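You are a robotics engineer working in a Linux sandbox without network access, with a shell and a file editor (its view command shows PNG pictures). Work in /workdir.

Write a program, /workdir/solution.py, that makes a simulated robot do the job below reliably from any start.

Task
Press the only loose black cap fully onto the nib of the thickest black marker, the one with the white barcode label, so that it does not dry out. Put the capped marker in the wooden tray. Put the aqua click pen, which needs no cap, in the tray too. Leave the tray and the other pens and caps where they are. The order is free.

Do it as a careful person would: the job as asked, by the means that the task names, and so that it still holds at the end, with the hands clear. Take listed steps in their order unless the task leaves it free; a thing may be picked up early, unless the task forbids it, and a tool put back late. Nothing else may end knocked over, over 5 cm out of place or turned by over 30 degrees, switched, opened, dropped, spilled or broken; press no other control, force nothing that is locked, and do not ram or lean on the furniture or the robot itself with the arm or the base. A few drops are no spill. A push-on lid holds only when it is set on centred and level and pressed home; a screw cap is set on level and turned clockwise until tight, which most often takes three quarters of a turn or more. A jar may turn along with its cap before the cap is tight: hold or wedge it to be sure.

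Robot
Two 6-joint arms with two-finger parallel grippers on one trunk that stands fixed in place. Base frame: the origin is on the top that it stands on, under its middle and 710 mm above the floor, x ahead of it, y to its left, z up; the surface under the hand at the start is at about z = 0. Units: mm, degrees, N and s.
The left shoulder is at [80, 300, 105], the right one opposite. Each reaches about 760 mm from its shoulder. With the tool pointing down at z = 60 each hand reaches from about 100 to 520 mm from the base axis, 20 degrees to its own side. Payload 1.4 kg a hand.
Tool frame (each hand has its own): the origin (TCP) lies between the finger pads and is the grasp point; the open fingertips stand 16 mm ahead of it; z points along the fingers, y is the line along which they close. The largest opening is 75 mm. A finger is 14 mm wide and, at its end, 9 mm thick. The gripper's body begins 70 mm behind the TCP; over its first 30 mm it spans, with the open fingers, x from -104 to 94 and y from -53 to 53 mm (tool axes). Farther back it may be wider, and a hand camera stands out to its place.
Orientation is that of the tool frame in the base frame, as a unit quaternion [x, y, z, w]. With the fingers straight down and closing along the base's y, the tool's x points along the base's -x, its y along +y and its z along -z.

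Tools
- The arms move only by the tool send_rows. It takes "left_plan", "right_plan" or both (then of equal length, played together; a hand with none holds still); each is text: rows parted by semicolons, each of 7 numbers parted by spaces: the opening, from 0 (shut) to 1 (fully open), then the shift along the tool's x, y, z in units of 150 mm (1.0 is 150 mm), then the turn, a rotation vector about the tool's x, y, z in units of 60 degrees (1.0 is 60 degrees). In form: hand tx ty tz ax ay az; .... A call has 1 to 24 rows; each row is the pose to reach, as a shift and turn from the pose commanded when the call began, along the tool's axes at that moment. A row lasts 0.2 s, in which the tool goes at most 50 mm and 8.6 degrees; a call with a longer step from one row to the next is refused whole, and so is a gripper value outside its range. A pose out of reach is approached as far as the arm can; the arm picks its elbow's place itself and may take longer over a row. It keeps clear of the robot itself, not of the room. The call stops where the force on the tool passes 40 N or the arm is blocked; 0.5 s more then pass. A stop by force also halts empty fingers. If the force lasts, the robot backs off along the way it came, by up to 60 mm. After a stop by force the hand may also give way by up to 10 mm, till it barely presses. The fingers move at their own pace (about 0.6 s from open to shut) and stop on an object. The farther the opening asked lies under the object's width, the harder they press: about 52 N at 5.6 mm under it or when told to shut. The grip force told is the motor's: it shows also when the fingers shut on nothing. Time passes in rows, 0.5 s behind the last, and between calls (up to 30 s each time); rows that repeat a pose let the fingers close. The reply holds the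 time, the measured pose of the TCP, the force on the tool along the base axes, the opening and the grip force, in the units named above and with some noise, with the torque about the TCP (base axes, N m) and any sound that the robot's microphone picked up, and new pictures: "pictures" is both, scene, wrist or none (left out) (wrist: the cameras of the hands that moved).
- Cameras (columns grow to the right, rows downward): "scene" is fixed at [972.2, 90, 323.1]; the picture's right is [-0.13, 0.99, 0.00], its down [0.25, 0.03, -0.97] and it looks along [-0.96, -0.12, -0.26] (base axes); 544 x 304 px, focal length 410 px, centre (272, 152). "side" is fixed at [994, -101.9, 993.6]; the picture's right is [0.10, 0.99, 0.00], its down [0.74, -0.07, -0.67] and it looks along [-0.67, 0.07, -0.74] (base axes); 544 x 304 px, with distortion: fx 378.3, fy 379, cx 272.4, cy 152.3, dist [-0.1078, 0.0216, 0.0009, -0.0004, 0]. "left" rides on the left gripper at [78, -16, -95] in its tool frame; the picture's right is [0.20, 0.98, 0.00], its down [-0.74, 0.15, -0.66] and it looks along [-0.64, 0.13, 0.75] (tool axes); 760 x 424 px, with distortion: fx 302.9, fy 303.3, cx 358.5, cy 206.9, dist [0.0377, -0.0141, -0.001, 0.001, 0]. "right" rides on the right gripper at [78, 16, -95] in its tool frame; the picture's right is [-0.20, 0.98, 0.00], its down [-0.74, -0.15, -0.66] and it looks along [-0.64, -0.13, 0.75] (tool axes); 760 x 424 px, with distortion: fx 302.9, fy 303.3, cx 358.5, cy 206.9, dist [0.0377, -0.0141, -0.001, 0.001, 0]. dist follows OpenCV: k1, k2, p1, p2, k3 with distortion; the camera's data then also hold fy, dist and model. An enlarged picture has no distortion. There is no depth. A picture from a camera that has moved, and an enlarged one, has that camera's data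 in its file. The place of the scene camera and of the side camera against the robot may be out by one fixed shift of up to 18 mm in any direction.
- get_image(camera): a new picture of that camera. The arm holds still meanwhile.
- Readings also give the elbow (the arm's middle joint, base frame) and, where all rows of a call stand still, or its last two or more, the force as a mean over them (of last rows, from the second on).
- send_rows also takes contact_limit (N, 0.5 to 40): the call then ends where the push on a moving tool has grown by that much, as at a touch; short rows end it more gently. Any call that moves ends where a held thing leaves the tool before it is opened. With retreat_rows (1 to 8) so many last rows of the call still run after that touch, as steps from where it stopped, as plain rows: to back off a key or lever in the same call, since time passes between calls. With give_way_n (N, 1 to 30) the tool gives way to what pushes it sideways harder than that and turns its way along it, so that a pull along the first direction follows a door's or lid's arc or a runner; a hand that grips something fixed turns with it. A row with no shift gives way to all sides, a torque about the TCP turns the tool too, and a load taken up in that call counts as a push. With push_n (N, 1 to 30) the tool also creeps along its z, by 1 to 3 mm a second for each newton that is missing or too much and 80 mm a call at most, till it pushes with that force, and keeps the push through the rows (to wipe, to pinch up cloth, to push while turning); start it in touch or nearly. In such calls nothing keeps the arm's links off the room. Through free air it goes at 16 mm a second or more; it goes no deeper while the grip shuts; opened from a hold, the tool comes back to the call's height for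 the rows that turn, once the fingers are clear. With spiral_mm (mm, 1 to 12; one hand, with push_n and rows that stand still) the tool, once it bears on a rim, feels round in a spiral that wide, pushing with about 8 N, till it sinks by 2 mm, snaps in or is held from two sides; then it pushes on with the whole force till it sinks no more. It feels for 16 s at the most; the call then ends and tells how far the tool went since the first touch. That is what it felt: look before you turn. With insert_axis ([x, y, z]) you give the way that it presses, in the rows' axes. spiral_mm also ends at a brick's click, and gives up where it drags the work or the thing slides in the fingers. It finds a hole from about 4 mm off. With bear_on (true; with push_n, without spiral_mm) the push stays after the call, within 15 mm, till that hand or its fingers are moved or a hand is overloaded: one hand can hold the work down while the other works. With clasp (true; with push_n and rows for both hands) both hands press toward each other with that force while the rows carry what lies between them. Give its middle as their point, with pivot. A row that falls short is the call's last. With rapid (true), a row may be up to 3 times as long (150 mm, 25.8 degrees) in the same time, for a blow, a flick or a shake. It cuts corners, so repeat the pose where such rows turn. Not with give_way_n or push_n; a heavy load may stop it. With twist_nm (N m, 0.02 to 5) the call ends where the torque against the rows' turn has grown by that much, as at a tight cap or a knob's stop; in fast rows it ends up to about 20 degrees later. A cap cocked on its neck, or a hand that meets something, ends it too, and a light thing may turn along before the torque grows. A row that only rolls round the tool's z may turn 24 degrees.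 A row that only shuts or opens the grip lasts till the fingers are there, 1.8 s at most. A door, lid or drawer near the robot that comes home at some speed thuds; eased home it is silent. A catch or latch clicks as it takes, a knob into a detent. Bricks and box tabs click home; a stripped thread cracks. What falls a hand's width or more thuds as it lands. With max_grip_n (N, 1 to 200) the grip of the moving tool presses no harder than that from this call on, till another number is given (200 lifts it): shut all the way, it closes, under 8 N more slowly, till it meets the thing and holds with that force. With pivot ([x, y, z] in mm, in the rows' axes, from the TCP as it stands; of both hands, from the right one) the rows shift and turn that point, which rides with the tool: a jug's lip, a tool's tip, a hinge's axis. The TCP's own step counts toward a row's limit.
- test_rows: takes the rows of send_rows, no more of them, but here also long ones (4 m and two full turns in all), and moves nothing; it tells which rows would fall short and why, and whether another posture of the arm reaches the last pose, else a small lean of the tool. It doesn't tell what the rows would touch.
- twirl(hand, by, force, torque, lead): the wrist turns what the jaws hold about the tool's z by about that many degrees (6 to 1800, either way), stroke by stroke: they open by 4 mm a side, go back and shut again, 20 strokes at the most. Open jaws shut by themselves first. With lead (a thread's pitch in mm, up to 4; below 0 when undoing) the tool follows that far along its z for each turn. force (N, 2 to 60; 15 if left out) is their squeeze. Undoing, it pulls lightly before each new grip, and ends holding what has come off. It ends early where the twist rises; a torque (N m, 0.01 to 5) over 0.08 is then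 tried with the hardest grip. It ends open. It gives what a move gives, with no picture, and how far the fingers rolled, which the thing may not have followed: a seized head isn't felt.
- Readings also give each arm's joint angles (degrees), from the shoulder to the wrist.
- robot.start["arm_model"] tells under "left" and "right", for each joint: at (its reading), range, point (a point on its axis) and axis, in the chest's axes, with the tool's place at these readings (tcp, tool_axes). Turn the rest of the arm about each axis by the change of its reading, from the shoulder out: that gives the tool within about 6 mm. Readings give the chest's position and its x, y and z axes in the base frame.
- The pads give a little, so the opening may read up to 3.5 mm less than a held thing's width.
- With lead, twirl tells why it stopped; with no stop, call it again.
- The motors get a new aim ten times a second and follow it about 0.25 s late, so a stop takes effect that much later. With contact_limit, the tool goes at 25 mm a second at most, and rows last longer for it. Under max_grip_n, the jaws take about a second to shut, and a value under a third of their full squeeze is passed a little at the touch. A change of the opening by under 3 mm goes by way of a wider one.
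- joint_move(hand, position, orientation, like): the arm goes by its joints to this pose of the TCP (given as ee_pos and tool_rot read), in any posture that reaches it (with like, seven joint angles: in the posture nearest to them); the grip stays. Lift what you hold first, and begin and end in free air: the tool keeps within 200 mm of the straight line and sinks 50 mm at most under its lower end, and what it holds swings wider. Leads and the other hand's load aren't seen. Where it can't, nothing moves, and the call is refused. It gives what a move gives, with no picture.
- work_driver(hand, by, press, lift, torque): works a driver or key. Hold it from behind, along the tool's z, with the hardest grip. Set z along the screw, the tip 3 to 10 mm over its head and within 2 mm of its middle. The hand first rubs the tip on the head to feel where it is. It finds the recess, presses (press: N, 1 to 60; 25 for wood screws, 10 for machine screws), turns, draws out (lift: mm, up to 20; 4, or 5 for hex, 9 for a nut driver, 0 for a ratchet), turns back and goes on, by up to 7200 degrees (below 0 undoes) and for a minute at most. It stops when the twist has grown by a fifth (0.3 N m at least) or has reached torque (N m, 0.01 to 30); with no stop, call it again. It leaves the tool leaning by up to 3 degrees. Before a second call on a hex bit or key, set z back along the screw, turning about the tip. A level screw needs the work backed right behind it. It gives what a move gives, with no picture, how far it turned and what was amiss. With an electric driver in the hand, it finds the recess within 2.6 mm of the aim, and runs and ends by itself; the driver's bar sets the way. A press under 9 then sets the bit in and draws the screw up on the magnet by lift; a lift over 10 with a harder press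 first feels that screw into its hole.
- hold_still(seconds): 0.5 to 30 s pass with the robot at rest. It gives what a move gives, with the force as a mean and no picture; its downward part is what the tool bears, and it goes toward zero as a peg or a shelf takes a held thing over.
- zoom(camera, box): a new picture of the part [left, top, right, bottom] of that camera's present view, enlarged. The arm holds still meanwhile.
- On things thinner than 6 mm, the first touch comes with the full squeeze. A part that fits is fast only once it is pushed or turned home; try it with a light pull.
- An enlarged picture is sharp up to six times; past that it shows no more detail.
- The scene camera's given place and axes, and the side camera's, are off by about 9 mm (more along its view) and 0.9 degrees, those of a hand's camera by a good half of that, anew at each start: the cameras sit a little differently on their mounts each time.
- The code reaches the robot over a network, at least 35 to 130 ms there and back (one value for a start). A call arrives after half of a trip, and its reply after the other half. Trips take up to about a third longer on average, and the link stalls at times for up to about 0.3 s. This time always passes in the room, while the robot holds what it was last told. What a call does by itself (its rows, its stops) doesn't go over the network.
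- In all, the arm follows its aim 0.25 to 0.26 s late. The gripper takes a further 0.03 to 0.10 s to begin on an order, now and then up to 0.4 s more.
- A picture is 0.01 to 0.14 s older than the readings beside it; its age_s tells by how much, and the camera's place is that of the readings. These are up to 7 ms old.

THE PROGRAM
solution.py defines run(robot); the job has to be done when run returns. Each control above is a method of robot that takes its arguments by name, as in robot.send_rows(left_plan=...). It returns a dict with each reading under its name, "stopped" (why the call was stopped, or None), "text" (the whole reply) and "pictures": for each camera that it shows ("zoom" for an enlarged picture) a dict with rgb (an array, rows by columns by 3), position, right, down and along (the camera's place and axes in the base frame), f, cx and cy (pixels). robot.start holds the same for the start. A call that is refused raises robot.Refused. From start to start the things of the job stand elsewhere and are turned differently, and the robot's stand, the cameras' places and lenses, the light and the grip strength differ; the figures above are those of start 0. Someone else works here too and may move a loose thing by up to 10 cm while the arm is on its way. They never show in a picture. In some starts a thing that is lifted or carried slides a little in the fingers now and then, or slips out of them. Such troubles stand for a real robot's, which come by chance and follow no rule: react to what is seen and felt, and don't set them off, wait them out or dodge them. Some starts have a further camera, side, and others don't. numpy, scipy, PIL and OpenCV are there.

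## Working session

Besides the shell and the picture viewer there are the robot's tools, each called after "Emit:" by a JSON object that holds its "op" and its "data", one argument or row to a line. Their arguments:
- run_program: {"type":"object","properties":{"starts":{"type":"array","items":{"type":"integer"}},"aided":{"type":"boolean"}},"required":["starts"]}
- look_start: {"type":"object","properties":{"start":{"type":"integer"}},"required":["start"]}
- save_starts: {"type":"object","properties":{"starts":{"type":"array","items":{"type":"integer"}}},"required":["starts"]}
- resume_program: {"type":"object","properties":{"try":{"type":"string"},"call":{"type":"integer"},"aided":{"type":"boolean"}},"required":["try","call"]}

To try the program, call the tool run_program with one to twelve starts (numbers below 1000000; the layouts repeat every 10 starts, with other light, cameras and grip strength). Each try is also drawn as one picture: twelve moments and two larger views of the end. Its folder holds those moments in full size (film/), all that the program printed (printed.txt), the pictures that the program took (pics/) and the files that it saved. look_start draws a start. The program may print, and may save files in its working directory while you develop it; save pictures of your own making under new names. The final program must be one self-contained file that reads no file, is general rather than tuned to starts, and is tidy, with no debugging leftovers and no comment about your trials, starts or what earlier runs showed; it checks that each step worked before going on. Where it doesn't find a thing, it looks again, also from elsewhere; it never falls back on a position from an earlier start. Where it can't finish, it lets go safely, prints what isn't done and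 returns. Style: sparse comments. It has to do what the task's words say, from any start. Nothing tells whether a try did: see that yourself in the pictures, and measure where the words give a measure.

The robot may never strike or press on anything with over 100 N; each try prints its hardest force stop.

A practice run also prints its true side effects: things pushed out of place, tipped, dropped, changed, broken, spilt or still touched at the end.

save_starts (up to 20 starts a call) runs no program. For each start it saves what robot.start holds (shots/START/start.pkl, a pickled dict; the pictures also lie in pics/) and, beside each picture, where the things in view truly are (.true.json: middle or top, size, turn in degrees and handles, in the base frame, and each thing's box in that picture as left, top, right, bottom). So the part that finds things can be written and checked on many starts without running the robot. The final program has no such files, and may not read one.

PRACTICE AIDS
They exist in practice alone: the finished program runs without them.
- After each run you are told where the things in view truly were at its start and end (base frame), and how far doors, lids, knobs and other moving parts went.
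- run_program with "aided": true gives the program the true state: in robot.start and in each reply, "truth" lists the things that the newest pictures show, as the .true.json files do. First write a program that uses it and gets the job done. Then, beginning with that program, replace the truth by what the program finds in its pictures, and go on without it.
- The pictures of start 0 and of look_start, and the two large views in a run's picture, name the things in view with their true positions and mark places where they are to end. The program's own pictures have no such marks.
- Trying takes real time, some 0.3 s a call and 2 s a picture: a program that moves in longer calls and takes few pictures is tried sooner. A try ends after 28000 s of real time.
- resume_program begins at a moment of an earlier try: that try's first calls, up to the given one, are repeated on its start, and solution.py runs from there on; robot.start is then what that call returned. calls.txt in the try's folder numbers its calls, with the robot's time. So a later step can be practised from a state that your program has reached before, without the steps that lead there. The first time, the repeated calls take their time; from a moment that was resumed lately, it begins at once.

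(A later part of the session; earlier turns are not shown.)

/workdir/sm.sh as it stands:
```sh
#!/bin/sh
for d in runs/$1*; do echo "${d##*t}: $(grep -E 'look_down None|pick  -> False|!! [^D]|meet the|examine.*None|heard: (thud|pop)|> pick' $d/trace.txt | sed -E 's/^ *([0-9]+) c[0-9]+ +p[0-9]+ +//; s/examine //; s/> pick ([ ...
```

Emit:
{"op": "run_program", "data": {
  "starts": [85,86,87,88,89,90,92,94,133,111,143,95]
}}

```text
start 85: the program ran to its end; ended at 327 s after 193 calls; force stops 0; side effects: none; picture: runs/045_start85/film.png
truly, at the start (base frame, mm): thick black marker middle [180.0, 169.0, 8.0], turned -180.0 degrees; wooden pen tray middle [368.0, -218.0, 12.0], turned 110.0 degrees; aqua click pen middle [460.0, 64.0, 5.0], turned -160.0 degrees; black brush pen middle [373.0, 284.0, 5.0], turned -98.0 degrees; black double marker middle [367.0, 272.0, 5.0], turned -99.0 degrees; pen holder middle [477.0, 376.0, 51.0], turned -83.0 degrees; peach gel pen middle [346.0, 265.0, 5.0], turned -99.0 degrees; black sign pen middle [357.0, 239.0, 5.0], turned -99.0 degrees; grey twin-tip pen middle [337.0, 256.0, 4.0], turned -100.0 degrees; olive gel pen middle [333.0, 329.0, 4.0], turned -94.0 degrees; long double marker cap middle [302.0, 283.0, 6.0], turned 81.0 degrees; grey rollerball pen middle [334.0, 365.0, 5.0], turned -92.0 degrees; phone stand middle [452.0, -423.0, 37.0], turned -114.0 degrees; frosted gel pen middle [300.0, 181.0, 4.0], turned -97.0 degrees; long red twin marker cap middle [362.0, 134.0, 5.0], turned -88.0 degrees; long grey twin marker cap middle [363.0, 127.0, 12.0], turned -88.0 degrees
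truly, at the end (base frame, mm): thick black marker middle [352.0, -227.0, 13.0], turned -160.0 degrees; wooden pen tray middle [368.0, -218.0, 12.0], turned 110.0 degrees; aqua click pen middle [383.0, -207.0, 10.0], turned 19.0 degrees; long double marker cap middle [302.0, 283.0, 6.0], turned 81.0 degrees; grey twin-tip pen middle [337.0, 256.0, 4.0], turned -100.0 degrees; peach gel pen middle [346.0, 265.0, 5.0], turned -99.0 degrees; black sign pen middle [357.0, 239.0, 5.0], turned -99.0 degrees; thick marker cap middle [369.0, -273.0, 14.0], turned 20.0 degrees; black double marker middle [367.0, 272.0, 5.0], turned -99.0 degrees; olive gel pen middle [333.0, 329.0, 4.0], turned -94.0 degrees; black brush pen middle [373.0, 284.0, 5.0], turned -98.0 degrees; frosted gel pen middle [300.0, 181.0, 4.0], turned -97.0 degrees; grey rollerball pen middle [334.0, 365.0, 5.0], turned -92.0 degrees; pen button middle [401.0, -260.0, 9.0], slid to -0.0 (shut 0.0, open 5.0); white gel pen middle [286.0, 156.0, 4.0], turned -90.0 degrees; black charcoal pencil middle [308.0, 141.0, 4.0], turned -88.0 degrees
truly, parts that move: broad pen nib turns from 0 (shut) to 2 (open) degrees: 0 at the start, 0 to 0 on the way, 0 at the end; pen button slides from 0 (shut) to 5 (open) mm: -0 at the start, -0 to -0 on the way, -0 at the end; pen tip slides from 0 (shut) to 4 (open) mm: 0 at the start, 0 to 0 on the way, 0 at the end
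Done: the capped marker and the aqua pen lie in the tray.

start 86: the program ran to its end; ended at 340 s after 205 calls; force stops 0; side effects: none; picture: runs/045_start86/film.png
truly, at the start (base frame, mm): thick black marker middle [180.0, 169.0, 8.0], turned -180.0 degrees; wooden pen tray middle [391.0, -208.0, 12.0], turned 14.0 degrees; aqua click pen middle [460.0, 64.0, 5.0], turned -160.0 degrees; black brush pen middle [373.0, 284.0, 5.0], turned -98.0 degrees; black double marker middle [367.0, 272.0, 5.0], turned -99.0 degrees; pen holder middle [477.0, 376.0, 51.0], turned -83.0 degrees; peach gel pen middle [346.0, 265.0, 5.0], turned -99.0 degrees; black sign pen middle [357.0, 239.0, 5.0], turned -99.0 degrees; grey twin-tip pen middle [337.0, 256.0, 4.0], turned -100.0 degrees; olive gel pen middle [333.0, 329.0, 4.0], turned -94.0 degrees; long double marker cap middle [302.0, 283.0, 6.0], turned 81.0 degrees; grey rollerball pen middle [334.0, 365.0, 5.0], turned -92.0 degrees; phone stand middle [452.0, -423.0, 37.0], turned -114.0 degrees; frosted gel pen middle [300.0, 181.0, 4.0], turned -97.0 degrees; long red twin marker cap middle [362.0, 134.0, 5.0], turned -88.0 degrees; long grey twin marker cap middle [363.0, 127.0, 12.0], turned -88.0 degrees
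truly, at the end (base frame, mm): thick black marker middle [384.0, -195.0, 14.0], turned 103.0 degrees; wooden pen tray middle [391.0, -208.0, 12.0], turned 14.0 degrees; aqua click pen middle [388.0, -228.0, 10.0], turned 103.0 degrees; long double marker cap middle [302.0, 283.0, 6.0], turned 81.0 degrees; grey twin-tip pen middle [337.0, 256.0, 4.0], turned -100.0 degrees; peach gel pen middle [346.0, 265.0, 5.0], turned -99.0 degrees; thick marker cap middle [336.0, -206.0, 14.0], turned -78.0 degrees; black sign pen middle [357.0, 239.0, 5.0], turned -99.0 degrees; black double marker middle [367.0, 272.0, 5.0], turned -99.0 degrees; olive gel pen middle [333.0, 329.0, 4.0], turned -94.0 degrees; black brush pen middle [373.0, 284.0, 5.0], turned -98.0 degrees; frosted gel pen middle [300.0, 181.0, 4.0], turned -97.0 degrees; grey rollerball pen middle [334.0, 365.0, 5.0], turned -92.0 degrees; white gel pen middle [286.0, 156.0, 4.0], turned -90.0 degrees; black charcoal pencil middle [308.0, 141.0, 4.0], turned -88.0 degrees; grey twin marker middle [324.0, 126.0, 11.0], turned -88.0 degrees
truly, parts that move: broad pen nib turns from 0 (shut) to 2 (open) degrees: 0 at the start, 0 to 0 on the way, 0 at the end; pen button slides from 0 (shut) to 5 (open) mm: -0 at the start, -0 to -0 on the way, -0 at the end; pen tip slides from 0 (shut) to 4 (open) mm: 0 at the start, 0 to 0 on the way, 0 at the end
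Done: the capped marker and the aqua pen lie in the tray.

start 87: the program ran to its end; ended at 321 s after 206 calls; force stops 0; side effects: none; picture: runs/045_start87/film.png
truly, at the start (base frame, mm): thick black marker middle [180.0, 169.0, 8.0], turned -180.0 degrees; wooden pen tray middle [293.0, -252.0, 12.0], turned -123.0 degrees; aqua click pen middle [460.0, 64.0, 5.0], turned -160.0 degrees; black brush pen middle [373.0, 284.0, 5.0], turned -98.0 degrees; black double marker middle [367.0, 272.0, 5.0], turned -99.0 degrees; pen holder middle [477.0, 376.0, 51.0], turned -83.0 degrees; peach gel pen middle [346.0, 265.0, 5.0], turned -99.0 degrees; black sign pen middle [357.0, 239.0, 5.0], turned -99.0 degrees; grey twin-tip pen middle [337.0, 256.0, 4.0], turned -100.0 degrees; olive gel pen middle [333.0, 329.0, 4.0], turned -94.0 degrees; long double marker cap middle [302.0, 283.0, 6.0], turned 81.0 degrees; grey rollerball pen middle [334.0, 365.0, 5.0], turned -92.0 degrees; phone stand middle [452.0, -423.0, 37.0], turned -114.0 degrees; frosted gel pen middle [300.0, 181.0, 4.0], turned -97.0 degrees; charcoal pencil guard middle [369.0, 143.0, 4.0], turned -88.0 degrees; long red twin marker cap middle [362.0, 134.0, 5.0], turned -88.0 degrees
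truly, at the end (base frame, mm): thick black marker middle [276.0, -240.0, 14.0], turned 147.0 degrees; wooden pen tray middle [292.0, -251.0, 12.0], turned -123.0 degrees; aqua click pen middle [307.0, -261.0, 9.0], turned -32.0 degrees; thick marker cap middle [250.0, -281.0, 14.0], turned -33.0 degrees; long double marker cap middle [302.0, 283.0, 6.0], turned 81.0 degrees; grey twin-tip pen middle [337.0, 256.0, 4.0], turned -100.0 degrees; peach gel pen middle [346.0, 265.0, 5.0], turned -99.0 degrees; black sign pen middle [357.0, 239.0, 5.0], turned -99.0 degrees; pen button middle [336.0, -213.0, 10.0], slid to -0.0 (shut 0.0, open 5.0); black double marker middle [367.0, 272.0, 5.0], turned -99.0 degrees; olive gel pen middle [333.0, 329.0, 4.0], turned -94.0 degrees; black brush pen middle [373.0, 284.0, 5.0], turned -98.0 degrees; frosted gel pen middle [300.0, 181.0, 4.0], turned -97.0 degrees; grey rollerball pen middle [334.0, 365.0, 5.0], turned -92.0 degrees; white gel pen middle [286.0, 156.0, 4.0], turned -90.0 degrees; white gel pen cap middle [340.0, 156.0, 4.0], turned -90.0 degrees
truly, parts that move: broad pen nib turns from 0 (shut) to 2 (open) degrees: 0 at the start, 0 to 0 on the way, 0 at the end; pen button slides from 0 (shut) to 5 (open) mm: -0 at the start, -0 to -0 on the way, -0 at the end; pen tip slides from 0 (shut) to 4 (open) mm: 0 at the start, 0 to 0 on the way, 0 at the end
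Done: the capped marker and the aqua pen lie in the tray.

start 88: the program ran to its end; ended at 334 s after 202 calls; force stops 0; side effects: none; picture: runs/045_start88/film.png
truly, at the start (base frame, mm): thick black marker middle [180.0, 169.0, 8.0], turned -180.0 degrees; wooden pen tray middle [425.0, -163.0, 12.0], turned -156.0 degrees; aqua click pen middle [460.0, 64.0, 5.0], turned -160.0 degrees; black brush pen middle [373.0, 284.0, 5.0], turned -98.0 degrees; black double marker middle [367.0, 272.0, 5.0], turned -99.0 degrees; pen holder middle [477.0, 376.0, 51.0], turned -83.0 degrees; peach gel pen middle [346.0, 265.0, 5.0], turned -99.0 degrees; black sign pen middle [357.0, 239.0, 5.0], turned -99.0 degrees; grey twin-tip pen middle [337.0, 256.0, 4.0], turned -100.0 degrees; olive gel pen middle [333.0, 329.0, 4.0], turned -94.0 degrees; long double marker cap middle [302.0, 283.0, 6.0], turned 81.0 degrees; grey rollerball pen middle [334.0, 365.0, 5.0], turned -92.0 degrees; phone stand middle [452.0, -423.0, 37.0], turned -114.0 degrees; white gel pen cap middle [340.0, 156.0, 4.0], turned -90.0 degrees; charcoal pencil guard middle [369.0, 143.0, 4.0], turned -88.0 degrees; frosted gel pen middle [300.0, 181.0, 4.0], turned -97.0 degrees
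truly, at the end (base frame, mm): thick black marker middle [424.0, -148.0, 14.0], turned -67.0 degrees; wooden pen tray middle [425.0, -163.0, 12.0], turned -157.0 degrees; aqua click pen middle [427.0, -183.0, 10.0], turned 113.0 degrees; long double marker cap middle [302.0, 283.0, 6.0], turned 81.0 degrees; grey twin-tip pen middle [337.0, 256.0, 4.0], turned -100.0 degrees; peach gel pen middle [346.0, 265.0, 5.0], turned -99.0 degrees; black sign pen middle [357.0, 239.0, 5.0], turned -99.0 degrees; black double marker middle [367.0, 272.0, 5.0], turned -99.0 degrees; olive gel pen middle [333.0, 329.0, 4.0], turned -94.0 degrees; black brush pen middle [373.0, 284.0, 5.0], turned -98.0 degrees; frosted gel pen middle [300.0, 181.0, 4.0], turned -97.0 degrees; grey rollerball pen middle [334.0, 365.0, 5.0], turned -92.0 degrees; white gel pen middle [286.0, 156.0, 4.0], turned -90.0 degrees; thick marker cap middle [379.0, -168.0, 14.0], turned -67.0 degrees; white gel pen cap middle [340.0, 156.0, 4.0], turned -90.0 degrees; black charcoal pencil middle [308.0, 141.0, 4.0], turned -88.0 degrees
truly, parts that move: broad pen nib turns from 0 (shut) to 2 (open) degrees: 0 at the start, 0 to 0 on the way, 0 at the end; pen button slides from 0 (shut) to 5 (open) mm: -0 at the start, -0 to -0 on the way, -0 at the end; pen tip slides from 0 (shut) to 4 (open) mm: 0 at the start, 0 to 0 on the way, 0 at the end
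Done: the capped marker and the aqua pen lie in the tray.

start 89: the program ran to its end; ended at 301 s after 191 calls; force stops 0; side effects: none; picture: runs/045_start89/film.png
truly, at the start (base frame, mm): thick black marker middle [180.0, 169.0, 8.0], turned -180.0 degrees; wooden pen tray middle [428.0, -146.0, 12.0], turned -10.0 degrees; aqua click pen middle [460.0, 64.0, 5.0], turned -160.0 degrees; black brush pen middle [373.0, 284.0, 5.0], turned -98.0 degrees; black double marker middle [367.0, 272.0, 5.0], turned -99.0 degrees; pen holder middle [477.0, 376.0, 51.0], turned -83.0 degrees; peach gel pen middle [346.0, 265.0, 5.0], turned -99.0 degrees; black sign pen middle [357.0, 239.0, 5.0], turned -99.0 degrees; grey twin-tip pen middle [337.0, 256.0, 4.0], turned -100.0 degrees; olive gel pen middle [333.0, 329.0, 4.0], turned -94.0 degrees; long double marker cap middle [302.0, 283.0, 6.0], turned 81.0 degrees; grey rollerball pen middle [334.0, 365.0, 5.0], turned -92.0 degrees; phone stand middle [452.0, -423.0, 37.0], turned -114.0 degrees; frosted gel pen middle [300.0, 181.0, 4.0], turned -97.0 degrees; charcoal pencil guard middle [369.0, 143.0, 4.0], turned -88.0 degrees; long red twin marker cap middle [362.0, 134.0, 5.0], turned -88.0 degrees
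truly, at the end (base frame, mm): thick black marker middle [432.0, -164.0, 14.0], turned 79.0 degrees; wooden pen tray middle [428.0, -146.0, 12.0], turned -10.0 degrees; aqua click pen middle [430.0, -127.0, 10.0], turned 79.0 degrees; long double marker cap middle [302.0, 283.0, 6.0], turned 81.0 degrees; grey twin-tip pen middle [337.0, 256.0, 4.0], turned -100.0 degrees; peach gel pen middle [346.0, 265.0, 5.0], turned -99.0 degrees; black sign pen middle [357.0, 239.0, 5.0], turned -99.0 degrees; black double marker middle [367.0, 272.0, 5.0], turned -99.0 degrees; olive gel pen middle [333.0, 329.0, 4.0], turned -94.0 degrees; black brush pen middle [373.0, 284.0, 5.0], turned -98.0 degrees; frosted gel pen middle [300.0, 181.0, 4.0], turned -97.0 degrees; grey rollerball pen middle [334.0, 365.0, 5.0], turned -92.0 degrees; white gel pen middle [286.0, 156.0, 4.0], turned -90.0 degrees; black charcoal pencil middle [308.0, 141.0, 4.0], turned -88.0 degrees; thick marker cap middle [384.0, -154.0, 14.0], turned -101.0 degrees; grey twin marker middle [324.0, 126.0, 11.0], turned -88.0 degrees
truly, parts that move: broad pen nib turns from 0 (shut) to 2 (open) degrees: 0 at the start, 0 to 0 on the way, 0 at the end; pen button slides from 0 (shut) to 5 (open) mm: -0 at the start, -0 to -0 on the way, -0 at the end; pen tip slides from 0 (shut) to 4 (open) mm: 0 at the start, 0 to 0 on the way, 0 at the end
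Done: the capped marker and the aqua pen lie in the tray.

start 90: the program ran to its end; ended at 346 s after 201 calls; force stops 0; side effects: none; picture: runs/045_start90/film.png
truly, at the start (base frame, mm): thick black marker middle [180.0, 169.0, 8.0], turned -180.0 degrees; wooden pen tray middle [220.0, -214.0, 12.0], turned 99.0 degrees; aqua click pen middle [460.0, 64.0, 5.0], turned -160.0 degrees; black brush pen middle [373.0, 284.0, 5.0], turned -98.0 degrees; black double marker middle [367.0, 272.0, 5.0], turned -99.0 degrees; pen holder middle [477.0, 376.0, 51.0], turned -83.0 degrees; peach gel pen middle [346.0, 265.0, 5.0], turned -99.0 degrees; black sign pen middle [357.0, 239.0, 5.0], turned -99.0 degrees; grey twin-tip pen middle [337.0, 256.0, 4.0], turned -100.0 degrees; olive gel pen middle [333.0, 329.0, 4.0], turned -94.0 degrees; long double marker cap middle [302.0, 283.0, 6.0], turned 81.0 degrees; grey rollerball pen middle [334.0, 365.0, 5.0], turned -92.0 degrees; phone stand middle [452.0, -423.0, 37.0], turned -114.0 degrees; frosted gel pen middle [300.0, 181.0, 4.0], turned -97.0 degrees; charcoal pencil guard middle [369.0, 143.0, 4.0], turned -88.0 degrees; long red twin marker cap middle [362.0, 134.0, 5.0], turned -88.0 degrees
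truly, at the end (base frame, mm): thick black marker middle [205.0, -219.0, 14.0], turned -172.0 degrees; wooden pen tray middle [224.0, -214.0, 12.0], turned 99.0 degrees; aqua click pen middle [246.0, -212.0, 9.0], turned -171.0 degrees; pen button middle [254.0, -268.0, 10.0], slid to -0.0 (shut 0.0, open 5.0); long double marker cap middle [302.0, 283.0, 6.0], turned 81.0 degrees; grey twin-tip pen middle [337.0, 256.0, 4.0], turned -100.0 degrees; peach gel pen middle [346.0, 265.0, 5.0], turned -99.0 degrees; thick marker cap middle [212.0, -268.0, 14.0], turned 8.0 degrees; black sign pen middle [357.0, 239.0, 5.0], turned -99.0 degrees; black double marker middle [367.0, 272.0, 5.0], turned -99.0 degrees; olive gel pen middle [333.0, 329.0, 4.0], turned -94.0 degrees; black brush pen middle [373.0, 284.0, 5.0], turned -98.0 degrees; frosted gel pen middle [300.0, 181.0, 4.0], turned -97.0 degrees; grey rollerball pen middle [334.0, 365.0, 5.0], turned -92.0 degrees; white gel pen middle [286.0, 156.0, 4.0], turned -90.0 degrees; black charcoal pencil middle [308.0, 141.0, 4.0], turned -88.0 degrees
truly, parts that move: broad pen nib turns from 0 (shut) to 2 (open) degrees: 0 at the start, 0 to 0 on the way, 0 at the end; pen button slides from 0 (shut) to 5 (open) mm: -0 at the start, -0 to -0 on the way, -0 at the end
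Done: the capped marker and the aqua pen lie in the tray.

start 92: the program ran to its end; ended at 325 s after 213 calls; force stops 0; side effects: none; picture: runs/045_start92/film.png
truly, at the start (base frame, mm): thick black marker middle [180.0, 169.0, 8.0], turned -180.0 degrees; wooden pen tray middle [260.0, -250.0, 12.0], turned -73.0 degrees; aqua click pen middle [460.0, 64.0, 5.0], turned -160.0 degrees; black brush pen middle [373.0, 284.0, 5.0], turned -98.0 degrees; black double marker middle [367.0, 272.0, 5.0], turned -99.0 degrees; pen holder middle [477.0, 376.0, 51.0], turned -83.0 degrees; peach gel pen middle [346.0, 265.0, 5.0], turned -99.0 degrees; black sign pen middle [357.0, 239.0, 5.0], turned -99.0 degrees; grey twin-tip pen middle [337.0, 256.0, 4.0], turned -100.0 degrees; olive gel pen middle [333.0, 329.0, 4.0], turned -94.0 degrees; grey rollerball pen middle [334.0, 365.0, 5.0], turned -92.0 degrees; phone stand middle [452.0, -423.0, 37.0], turned -114.0 degrees; frosted gel pen middle [300.0, 181.0, 4.0], turned -97.0 degrees; charcoal pencil guard middle [369.0, 143.0, 4.0], turned -88.0 degrees; long red twin marker cap middle [362.0, 134.0, 5.0], turned -88.0 degrees; long grey twin marker cap middle [363.0, 127.0, 12.0], turned -88.0 degrees
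truly, at the end (base frame, mm): thick black marker middle [239.0, -251.0, 14.0], turned -164.0 degrees; wooden pen tray middle [254.0, -252.0, 12.0], turned -73.0 degrees; aqua click pen middle [270.0, -244.0, 9.0], turned -163.0 degrees; pen button middle [286.0, -297.0, 10.0], slid to -0.0 (shut 0.0, open 5.0); thick marker cap middle [253.0, -297.0, 14.0], turned 16.0 degrees; grey twin-tip pen middle [337.0, 256.0, 4.0], turned -100.0 degrees; peach gel pen middle [346.0, 265.0, 5.0], turned -99.0 degrees; black sign pen middle [357.0, 239.0, 5.0], turned -99.0 degrees; black double marker middle [367.0, 272.0, 5.0], turned -99.0 degrees; olive gel pen middle [333.0, 329.0, 4.0], turned -94.0 degrees; black brush pen middle [373.0, 284.0, 5.0], turned -98.0 degrees; frosted gel pen middle [300.0, 181.0, 4.0], turned -97.0 degrees; grey rollerball pen middle [334.0, 365.0, 5.0], turned -92.0 degrees; white gel pen middle [286.0, 156.0, 4.0], turned -90.0 degrees; black charcoal pencil middle [308.0, 141.0, 4.0], turned -88.0 degrees; grey twin marker middle [324.0, 126.0, 11.0], turned -88.0 degrees
truly, parts that move: broad pen nib turns from 0 (shut) to 2 (open) degrees: 0 at the start, 0 to 0 on the way, 0 at the end; pen button slides from 0 (shut) to 5 (open) mm: -0 at the start, -0 to -0 on the way, -0 at the end
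Done: the capped marker and the aqua pen lie in the tray.

start 94: the program ran to its end; ended at 289 s after 176 calls; force stops 0; side effects: none; picture: runs/045_start94/film.png
truly, at the start (base frame, mm): thick black marker middle [180.0, 119.0, 8.0], turned -180.0 degrees; wooden pen tray middle [256.0, -290.0, 12.0], turned 112.0 degrees; aqua click pen middle [460.0, 14.0, 5.0], turned -160.0 degrees; pen holder middle [477.0, 326.0, 51.0], turned -83.0 degrees; black brush pen middle [373.0, 234.0, 5.0], turned -98.0 degrees; grey rollerball pen middle [334.0, 315.0, 5.0], turned -92.0 degrees; olive gel pen middle [333.0, 279.0, 4.0], turned -94.0 degrees; black double marker middle [367.0, 222.0, 5.0], turned -99.0 degrees; peach gel pen middle [346.0, 215.0, 5.0], turned -99.0 degrees; grey twin-tip pen middle [337.0, 206.0, 4.0], turned -100.0 degrees; long double marker cap middle [302.0, 233.0, 6.0], turned 81.0 degrees; black sign pen middle [357.0, 189.0, 5.0], turned -99.0 degrees; phone stand middle [452.0, -473.0, 37.0], turned -114.0 degrees; frosted gel pen middle [300.0, 131.0, 4.0], turned -97.0 degrees; charcoal pencil guard middle [369.0, 93.0, 4.0], turned -88.0 degrees; long red twin marker cap middle [362.0, 84.0, 5.0], turned -88.0 degrees
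truly, at the end (base frame, mm): thick black marker middle [236.0, -283.0, 14.0], turned -157.0 degrees; wooden pen tray middle [256.0, -290.0, 12.0], turned 112.0 degrees; aqua click pen middle [273.0, -284.0, 10.0], turned 22.0 degrees; long double marker cap middle [302.0, 233.0, 6.0], turned 81.0 degrees; olive gel pen middle [333.0, 279.0, 4.0], turned -94.0 degrees; thick marker cap middle [255.0, -328.0, 14.0], turned 22.0 degrees; pen button middle [295.0, -336.0, 9.0], slid to -0.0 (shut 0.0, open 5.0); grey rollerball pen middle [334.0, 315.0, 5.0], turned -92.0 degrees; peach gel pen middle [346.0, 215.0, 5.0], turned -99.0 degrees; grey twin-tip pen middle [337.0, 206.0, 4.0], turned -100.0 degrees; black double marker middle [367.0, 222.0, 5.0], turned -99.0 degrees; black brush pen middle [373.0, 234.0, 5.0], turned -98.0 degrees; black sign pen middle [357.0, 189.0, 5.0], turned -99.0 degrees; frosted gel pen middle [300.0, 131.0, 4.0], turned -97.0 degrees; white gel pen middle [286.0, 106.0, 4.0], turned -90.0 degrees; pen holder middle [477.0, 326.0, 51.0], turned -83.0 degrees
truly, parts that move: broad pen nib turns from 0 (shut) to 2 (open) degrees: 0 at the start, 0 to 0 on the way, 0 at the end; left table drawer slides from 0 (shut) to 280 (open) mm: 0 at the start, 0 to 0 on the way, 0 at the end; pen button slides from 0 (shut) to 5 (open) mm: -0 at the start, -0 to -0 on the way, -0 at the end
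Done: the capped marker and the aqua pen lie in the tray.

start 133: the program ran to its end; ended at 1165 s after 701 calls; force stops 2, the hardest at 49 N; side effects: pen holder was pushed out of place; pen tray was pushed out of place; phone stand was pushed out of place; olive pen/cap was pushed out of place; test pad was pushed out of place; picture: runs/045_start133/film.png
truly, at the start (base frame, mm): thick black marker middle [130.0, 169.0, 8.0], turned -180.0 degrees; wooden pen tray middle [387.0, -165.0, 12.0], turned -32.0 degrees; aqua click pen middle [410.0, 64.0, 5.0], turned -160.0 degrees; pen holder middle [427.0, 376.0, 51.0], turned -83.0 degrees; black brush pen middle [323.0, 284.0, 5.0], turned -98.0 degrees; black double marker middle [317.0, 272.0, 5.0], turned -99.0 degrees; phone stand middle [402.0, -423.0, 37.0], turned -114.0 degrees; peach gel pen middle [296.0, 265.0, 5.0], turned -99.0 degrees; black sign pen middle [307.0, 239.0, 5.0], turned -99.0 degrees; grey twin-tip pen middle [287.0, 256.0, 4.0], turned -100.0 degrees; olive gel pen middle [283.0, 329.0, 4.0], turned -94.0 degrees; grey rollerball pen middle [284.0, 365.0, 5.0], turned -92.0 degrees; long double marker cap middle [252.0, 283.0, 6.0], turned 81.0 degrees; pen button middle [391.0, 117.0, 4.0], slid to -0.0 (shut 0.0, open 5.0); long red twin marker cap middle [312.0, 134.0, 5.0], turned -88.0 degrees; long grey twin marker cap middle [313.0, 127.0, 12.0], turned -88.0 degrees
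truly, at the end (base frame, mm): thick black marker middle [408.0, -147.0, 9.0], turned -46.0 degrees; wooden pen tray middle [377.0, -519.0, 12.0], turned 34.0 degrees; aqua click pen middle [383.0, 54.0, 4.0], turned 4.0 degrees; rollerball cap middle [254.0, 8.0, 5.0], turned 12.0 degrees; clipped twin-tip pen cap middle [263.0, 22.0, 5.0], turned -158.0 degrees; olive gel pen cap middle [317.0, -89.0, 4.0], turned 151.0 degrees; frosted gel pen cap middle [319.0, -13.0, 4.0], turned -102.0 degrees; black gel pen middle [248.0, 91.0, 4.0], turned -89.0 degrees; peach gel pen cap middle [307.0, 44.0, 5.0], turned -170.0 degrees; black twin marker middle [272.0, 82.0, 4.0], turned -90.0 degrees; blue gel pen middle [240.0, 113.0, 8.0], turned -88.0 degrees; black fine liner middle [271.0, 100.0, 4.0], turned -89.0 degrees; thick marker cap middle [443.0, -113.0, 8.0], turned 134.0 degrees; plain twin-tip pen cap middle [322.0, 62.0, 4.0], turned -142.0 degrees; dark sketching pencil middle [269.0, 108.0, 4.0], turned -88.0 degrees; red gel pen middle [243.0, 121.0, 4.0], turned -88.0 degrees
truly, parts that move: pen button slides from 0 (shut) to 5 (open) mm: -0 at the start, -0 to -0 on the way, -0 at the end; broad pen nib turns from 0 (shut) to 2 (open) degrees: 0 at the start, 0 to 0 on the way, 0 at the end; pen tip slides from 0 (shut) to 4 (open) mm: 0 at the start, 0 to 0 on the way, 0 at the end; third album page turns from 0 (shut) to 152 (open) degrees: -0 at the start, -0 to -0 on the way, -0 at the end; album cover turns from 0 (shut) to 178 (open) degrees: -0 at the start, -0 to -0 on the way, -0 at the end
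Setback: the marker slipped from the left hand
Setback: stopped in row 3 (left hand): the force on the tool passed its limit at 49 N (the readings are from after the stop); the commanded pose is now the measured one
Setback: the right arm fell short
Setback: stopped in row 2 (right hand): the force on the tool passed its limit at 43 N (the readings are from after the stop); the commanded pose is now the measured one
Setback: the tray is not where it was
Setback: the tray is not found
Setback: the tray is not where it was
Setback: the tray is not found
CUT OFF: call budget of the trial

start 111: the program ran to its end; ended at 332 s after 207 calls; force stops 0; side effects: none; picture: runs/045_start111/film.png
truly, at the start (base frame, mm): thick black marker middle [180.0, 219.0, 8.0], turned -180.0 degrees; wooden pen tray middle [239.0, -195.0, 12.0], turned 136.0 degrees; aqua click pen middle [460.0, 114.0, 5.0], turned -160.0 degrees; black double marker middle [367.0, 322.0, 5.0], turned -99.0 degrees; black brush pen middle [373.0, 334.0, 5.0], turned -98.0 degrees; black sign pen middle [357.0, 289.0, 5.0], turned -99.0 degrees; peach gel pen middle [346.0, 315.0, 5.0], turned -99.0 degrees; phone stand middle [452.0, -373.0, 37.0], turned -114.0 degrees; grey twin-tip pen middle [337.0, 306.0, 4.0], turned -100.0 degrees; long double marker cap middle [302.0, 333.0, 6.0], turned 81.0 degrees; white gel pen cap middle [340.0, 206.0, 4.0], turned -90.0 degrees; charcoal pencil guard middle [369.0, 193.0, 4.0], turned -88.0 degrees; olive gel pen middle [333.0, 379.0, 4.0], turned -94.0 degrees; long grey twin marker cap middle [363.0, 177.0, 12.0], turned -88.0 degrees; long red twin marker cap middle [362.0, 184.0, 5.0], turned -88.0 degrees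; pen holder middle [477.0, 426.0, 51.0], turned -83.0 degrees
truly, at the end (base frame, mm): thick black marker middle [220.0, -208.0, 13.0], turned -134.0 degrees; wooden pen tray middle [239.0, -195.0, 12.0], turned 136.0 degrees; aqua click pen middle [256.0, -194.0, 9.0], turned -135.0 degrees; thick marker cap middle [255.0, -243.0, 14.0], turned -134.0 degrees; pen button middle [296.0, -233.0, 10.0], slid to -0.0 (shut 0.0, open 5.0); frosted gel pen middle [300.0, 231.0, 4.0], turned -97.0 degrees; grey twin-tip pen middle [337.0, 306.0, 4.0], turned -100.0 degrees; black sign pen middle [357.0, 289.0, 5.0], turned -99.0 degrees; long double marker cap middle [302.0, 333.0, 6.0], turned 81.0 degrees; white gel pen middle [286.0, 206.0, 4.0], turned -90.0 degrees; peach gel pen middle [346.0, 315.0, 5.0], turned -99.0 degrees; black charcoal pencil middle [308.0, 191.0, 4.0], turned -88.0 degrees; white gel pen cap middle [340.0, 206.0, 4.0], turned -90.0 degrees; grey twin marker middle [324.0, 176.0, 11.0], turned -88.0 degrees; black double marker middle [367.0, 322.0, 5.0], turned -99.0 degrees; red twin marker middle [323.0, 182.0, 5.0], turned -88.0 degrees
truly, parts that move: broad pen nib turns from 0 (shut) to 2 (open) degrees: 0 at the start, 0 to 0 on the way, 0 at the end; pen button slides from 0 (shut) to 5 (open) mm: -0 at the start, -0 to -0 on the way, -0 at the end; pen tip slides from 0 (shut) to 4 (open) mm: 0 at the start, 0 to 0 on the way, 0 at the end
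Done: the capped marker and the aqua pen lie in the tray.

start 143: the program ran to its end; ended at 330 s after 192 calls; force stops 0; side effects: none; picture: runs/045_start143/film.png
truly, at the start (base frame, mm): thick black marker middle [130.0, 169.0, 8.0], turned -180.0 degrees; wooden pen tray middle [387.0, -165.0, 12.0], turned -32.0 degrees; aqua click pen middle [410.0, 64.0, 5.0], turned -160.0 degrees; pen holder middle [427.0, 376.0, 51.0], turned -83.0 degrees; black brush pen middle [323.0, 284.0, 5.0], turned -98.0 degrees; black double marker middle [317.0, 272.0, 5.0], turned -99.0 degrees; phone stand middle [402.0, -423.0, 37.0], turned -114.0 degrees; peach gel pen middle [296.0, 265.0, 5.0], turned -99.0 degrees; black sign pen middle [307.0, 239.0, 5.0], turned -99.0 degrees; grey twin-tip pen middle [287.0, 256.0, 4.0], turned -100.0 degrees; olive gel pen middle [283.0, 329.0, 4.0], turned -94.0 degrees; grey rollerball pen middle [284.0, 365.0, 5.0], turned -92.0 degrees; long double marker cap middle [252.0, 283.0, 6.0], turned 81.0 degrees; pen button middle [391.0, 117.0, 4.0], slid to -0.0 (shut 0.0, open 5.0); long red twin marker cap middle [312.0, 134.0, 5.0], turned -88.0 degrees; long grey twin marker cap middle [313.0, 127.0, 12.0], turned -88.0 degrees
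truly, at the end (base frame, mm): thick black marker middle [386.0, -184.0, 13.0], turned 58.0 degrees; wooden pen tray middle [387.0, -165.0, 12.0], turned -32.0 degrees; aqua click pen middle [394.0, -147.0, 10.0], turned -121.0 degrees; peach gel pen middle [296.0, 265.0, 5.0], turned -99.0 degrees; black double marker middle [317.0, 272.0, 5.0], turned -99.0 degrees; grey twin-tip pen middle [287.0, 256.0, 4.0], turned -100.0 degrees; black brush pen middle [323.0, 284.0, 5.0], turned -98.0 degrees; black sign pen middle [307.0, 239.0, 5.0], turned -99.0 degrees; long double marker cap middle [252.0, 283.0, 6.0], turned 81.0 degrees; olive gel pen middle [283.0, 329.0, 4.0], turned -94.0 degrees; grey rollerball pen middle [284.0, 365.0, 5.0], turned -92.0 degrees; frosted gel pen middle [250.0, 181.0, 4.0], turned -97.0 degrees; white gel pen cap middle [290.0, 156.0, 4.0], turned -90.0 degrees; thick marker cap middle [345.0, -159.0, 14.0], turned -122.0 degrees; charcoal pencil guard middle [319.0, 143.0, 4.0], turned -88.0 degrees; white gel pen middle [236.0, 156.0, 4.0], turned -90.0 degrees
truly, parts that move: pen button slides from 0 (shut) to 5 (open) mm: -0 at the start, -0 to -0 on the way, -0 at the end; broad pen nib turns from 0 (shut) to 2 (open) degrees: 0 at the start, 0 to 0 on the way, 0 at the end
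Done: the capped marker and the aqua pen lie in the tray.

start 95: the program ran to its end; ended at 310 s after 195 calls; force stops 0; side effects: none; picture: runs/045_start95/film.png
truly, at the start (base frame, mm): thick black marker middle [180.0, 169.0, 8.0], turned -180.0 degrees; wooden pen tray middle [368.0, -218.0, 12.0], turned 110.0 degrees; aqua click pen middle [460.0, 64.0, 5.0], turned -160.0 degrees; black brush pen middle [373.0, 284.0, 5.0], turned -98.0 degrees; black double marker middle [367.0, 272.0, 5.0], turned -99.0 degrees; pen holder middle [477.0, 376.0, 51.0], turned -83.0 degrees; peach gel pen middle [346.0, 265.0, 5.0], turned -99.0 degrees; black sign pen middle [357.0, 239.0, 5.0], turned -99.0 degrees; grey twin-tip pen middle [337.0, 256.0, 4.0], turned -100.0 degrees; olive gel pen middle [333.0, 329.0, 4.0], turned -94.0 degrees; long double marker cap middle [302.0, 283.0, 6.0], turned 81.0 degrees; grey rollerball pen middle [334.0, 365.0, 5.0], turned -92.0 degrees; phone stand middle [452.0, -423.0, 37.0], turned -114.0 degrees; white gel pen cap middle [340.0, 156.0, 4.0], turned -90.0 degrees; frosted gel pen middle [300.0, 181.0, 4.0], turned -97.0 degrees; charcoal pencil guard middle [369.0, 143.0, 4.0], turned -88.0 degrees
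truly, at the end (base frame, mm): thick black marker middle [361.0, -229.0, 13.0], turned -160.0 degrees; wooden pen tray middle [368.0, -218.0, 12.0], turned 110.0 degrees; aqua click pen middle [386.0, -213.0, 10.0], turned -160.0 degrees; long double marker cap middle [302.0, 283.0, 6.0], turned 81.0 degrees; grey twin-tip pen middle [337.0, 256.0, 4.0], turned -100.0 degrees; peach gel pen middle [346.0, 265.0, 5.0], turned -99.0 degrees; black sign pen middle [357.0, 239.0, 5.0], turned -99.0 degrees; black double marker middle [367.0, 272.0, 5.0], turned -99.0 degrees; olive gel pen middle [333.0, 329.0, 4.0], turned -94.0 degrees; thick marker cap middle [378.0, -275.0, 14.0], turned 20.0 degrees; black brush pen middle [373.0, 284.0, 5.0], turned -98.0 degrees; frosted gel pen middle [300.0, 181.0, 4.0], turned -97.0 degrees; grey rollerball pen middle [334.0, 365.0, 5.0], turned -92.0 degrees; white gel pen middle [286.0, 156.0, 4.0], turned -90.0 degrees; white gel pen cap middle [340.0, 156.0, 4.0], turned -90.0 degrees; black charcoal pencil middle [308.0, 141.0, 4.0], turned -88.0 degrees
truly, parts that move: broad pen nib turns from 0 (shut) to 2 (open) degrees: 0 at the start, 0 to 0 on the way, 0 at the end; pen button slides from 0 (shut) to 5 (open) mm: -0 at the start, -0 to -0 on the way, -0 at the end; pen tip slides from 0 (shut) to 4 (open) mm: 0 at the start, 0 to 0 on the way, 0 at the end
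Done: the capped marker and the aqua pen lie in the tray.
```

```bash
cd /workdir; W=300 ./sm.sh 045
```

```text
111: marker:l;cap:r;capped:r;aqua:l;aqua:r;
133: marker:l;gone;MISS;marker:l;MISS;marker:l;!! the marker slipped from the left hand;marker:r;marker:l;!! stopped in row 3 (left hand): the force on the tool passed its limit at 49 N (the readings are from after the stop); the commanded pose is now the measured one;marker:l;cap:r;!! the right arm fell
143: marker:l;marker:l;cap:r;capped:r;aqua:r;
85: marker:l;cap:r;capped:r;aqua:l;aqua:r;
86: marker:l;gone;MISS;marker None;marker:l;cap:r;capped:r;aqua:l;aqua:r;
87: marker:l;cap:r;capped:r;aqua:l;gone;MISS;aqua:l;aqua:r;
88: marker:l;gone;MISS;marker:l;cap:r;capped:r;aqua:l;aqua:r;
89: marker:l;cap:r;capped:r;aqua:l;aqua:r;
90: marker:l;cap:r;capped:r;aqua:l;gone;MISS;aqua:l;aqua:r;
92: marker:l;cap:r;capped:r;aqua:l;gone;MISS;aqua:l;gone;MISS;aqua:l;aqua:r;
94: marker:l;cap:r;capped:r;aqua:r;
95: marker:l;cap:r;capped:r;aqua:l;aqua:r;
```

```bash
cd /workdir && grep -v -E ' match|glide|sightings|see_|drive' runs/045_start133/trace.txt | sed 's/hand out of reach, approached as far as the arm can//; s/\[\[left.*//; s/\[\[right.*//' | cut -c1-170 | head -90
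```

```text
    0 c0   p0   > survey 
   58 c24  p6   > put_cap_on 
   58 c24  p6    > find marker 
   66 c28  p8     examine marker Ax([121 101  17] az90 el0)
   66 c28  p8    find  -> Ax([121 101  17] az90 el0)
   66 c28  p8    > pick marker left Ax([-66   0   8] az0 el-0) 20
   84 c32  p9     look_down None
   87 c33  p9    pick  -> False
   87 c33  p9    > find marker 
  106 c40  p12    examine marker Ax([100 148  16] az90 el0)
  106 c40  p12   find  -> Ax([100 148  16] az90 el0)
  106 c40  p12   > pick marker left Ax([ -9 -22   4] az0 el26) 0
  118 c43  p13    look_down Ax([104 155  14] az90 el0)
  120 c45  p14    look_down Ax([103 155  11] az91 el0)
  123 c47  p14    touch_down 1.6 z=20.6 F=[0.8, -2.3, 0.2]
  124 c48  p14    grip left 0 gap 6.9 f 52
  125 c49  p14    grip left 32 gap 32.6 f 0
  126 c50  p14   pick  -> False
  126 c50  p14   > find marker 
  132 c53  p16    examine marker Ax([121 153  16] az87 el0)
  132 c53  p16   find  -> Ax([121 153  16] az87 el0)
  132 c53  p16   > pick marker left Ax([-19   0   3] az0 el15) 10
  145 c56  p17    look_down Ax([125 160  12] az87 el0)
  146 c58  p18    look_down Ax([126 160   7] az87 el0)
  150 c61  p18    touch_down 4.1 z=22.4 F=[0.5, -2.1, 0.1]
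  151 c62  p18    grip left 21 gap 20.5 f 0
  152 c63  p18    touch_down -1.7 z=21.0 F=[0.5, -1.2, 1.6]
  153 c64  p18    grip left 0 gap 11.4 f 52
  154 c65  p18   pick  -> True
  154 c65  p18   > lay_aside left 
  154 c66  p18    TEXT ['stopped in row 17 (left hand): the held thing left the tool; the commanded pose is now the measured one']
  160 c66  p18  !! Setback: the marker slipped from the left hand
  160 c66  p18  > recover the marker slipped from the left hand
  161 c67  p18   grip left 40 gap 39.8 f 0
  161 c67  p18  > put_cap_on 
  161 c67  p18   > find marker 
  164 c71  p20    examine marker Ax([166  77  16] az122 el0)
  164 c71  p20   find  -> Ax([166  77  16] az122 el0)
  164 c71  p20   > pick marker right Ax([65  0 -5] az-180 el12) 0
  176 c75  p21    look_down Ax([159  91  22] az117 el0)
  180 c77  p22    look_down Ax([155  92  20] az118 el0)
  181 c79  p23    look_down Ax([154  91  20] az118 el0)
  185 c81  p23    touch_down -4.0 z=24.7 F=[-0.6, -2.6, -1.6]
  186 c82  p23    grip right 0 gap 15.2 f 52
  188 c83  p23   pick  -> True
  188 c83  p23   > lay_aside right 
  204 c89  p23    touch_down 3.9 z=20.2 F=[-0.8, -0.7, 0.7]
  204 c90  p23    grip right 28 gap 27.9 f 0
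  206 c91  p23   > find marker 
  209 c95  p25    examine marker Ax([ 184 -174   15] az59 el0)
  209 c95  p25   find  -> Ax([ 184 -174   15] az59 el0)
  209 c95  p25   > pick marker left Ax([-65   0  22] az0 el-12) 0
  223 c99  p25     TEXT ['stops so far: 1, the hardest at 49 N', 'stopped in row 3 (left hand): the force on the tool passed its limit at 49 N (the readings are from afte
  224 c99  p25  !! Setback: stopped in row 3 (left hand): the force on the tool passed its limit at 49 N (the readings are from after the stop); the commanded pose is now
  224 c99  p25  > recover stopped in row 3 (left hand): the force on the tool passed its limit at 49 N (the readings are from after the stop); the commanded pose is now t
  224 c99  p25  > put_cap_on 
  224 c99  p25   > find marker 
  224 c100 p25     TEXT ['stops so far: 1, the hardest at 49 N']
  227 c101 p25     TEXT ['stops so far: 1, the hardest at 49 N']
  229 c102 p25      TEXT ['stops so far: 1, the hardest at 49 N']
  230 c104 p27    examine marker Ax([ 184 -172   14] az59 el0)
  230 c104 p27   find  -> Ax([ 184 -172   14] az59 el0)
  230 c104 p27   > pick marker left Ax([-61   0  33] az0 el-22) 0
  230 c105 p27    TEXT ['stops so far: 1, the hardest at 49 N']
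  236 c106 p27    TEXT ['stops so far: 1, the hardest at 49 N']
  238 c107 p27     TEXT ['stops so far: 1, the hardest at 49 N']
  239 c108 p28    look_down Ax([ 196 -182   25] az64 el0)
  239 c109 p28     TEXT ['stops so far: 1, the hardest at 49 N']
  242 c110 p29    look_down Ax([ 190 -193   18] az64 el0)
  242 c111 p29     TEXT ['stops so far: 1, the hardest at 49 N']
  243 c112 p30    look_down Ax([ 190 -192   19] az64 el0)
  243 c113 p30     TEXT ['stops so far: 1, the hardest at 49 N']
  245 c114 p30      TEXT ['stops so far: 1, the hardest at 49 N']
  247 c114 p30    touch_down -1.6 z=24.9 F=[-0.5, 0.5, 1.0]
  247 c115 p30     TEXT ['stops so far: 1, the hardest at 49 N']
  248 c115 p30    grip left 0 gap 14.8 f 52
  248 c116 p30     TEXT ['stops so far: 1, the hardest at 49 N']
  250 c116 p30   pick  -> True
  250 c116 p30   > find cap ..
  250 c117 p30     TEXT ['stops so far: 1, the hardest at 49 N']
  255 c118 p30     TEXT ['stops so far: 1, the hardest at 49 N']
  259 c119 p30     TEXT ['stops so far: 1, the hardest at 49 N']
  264 c120 p30     TEXT ['stops so far: 1, the hardest at 49 N']
  266 c121 p30      TEXT ['stops so far: 1, the hardest at 49 N']
  267 c123 p32    examine cap Ax([161 -42  14] az177 el0)
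  267 c123 p32   find  -> Ax([161 -42  14] az177 el0)
  267 c123 p32   > pick cap right Ax([21  0  9] az-180 el0) 0
  267 c124 p32    TEXT ['stops so far: 1, the hardest at 49 N']
  270 c125 p32     TEXT ['stops so far: 1, the hardest at 49 N']
  271 c126 p33    look_down Ax([157 -48  11] az175 el0)
```

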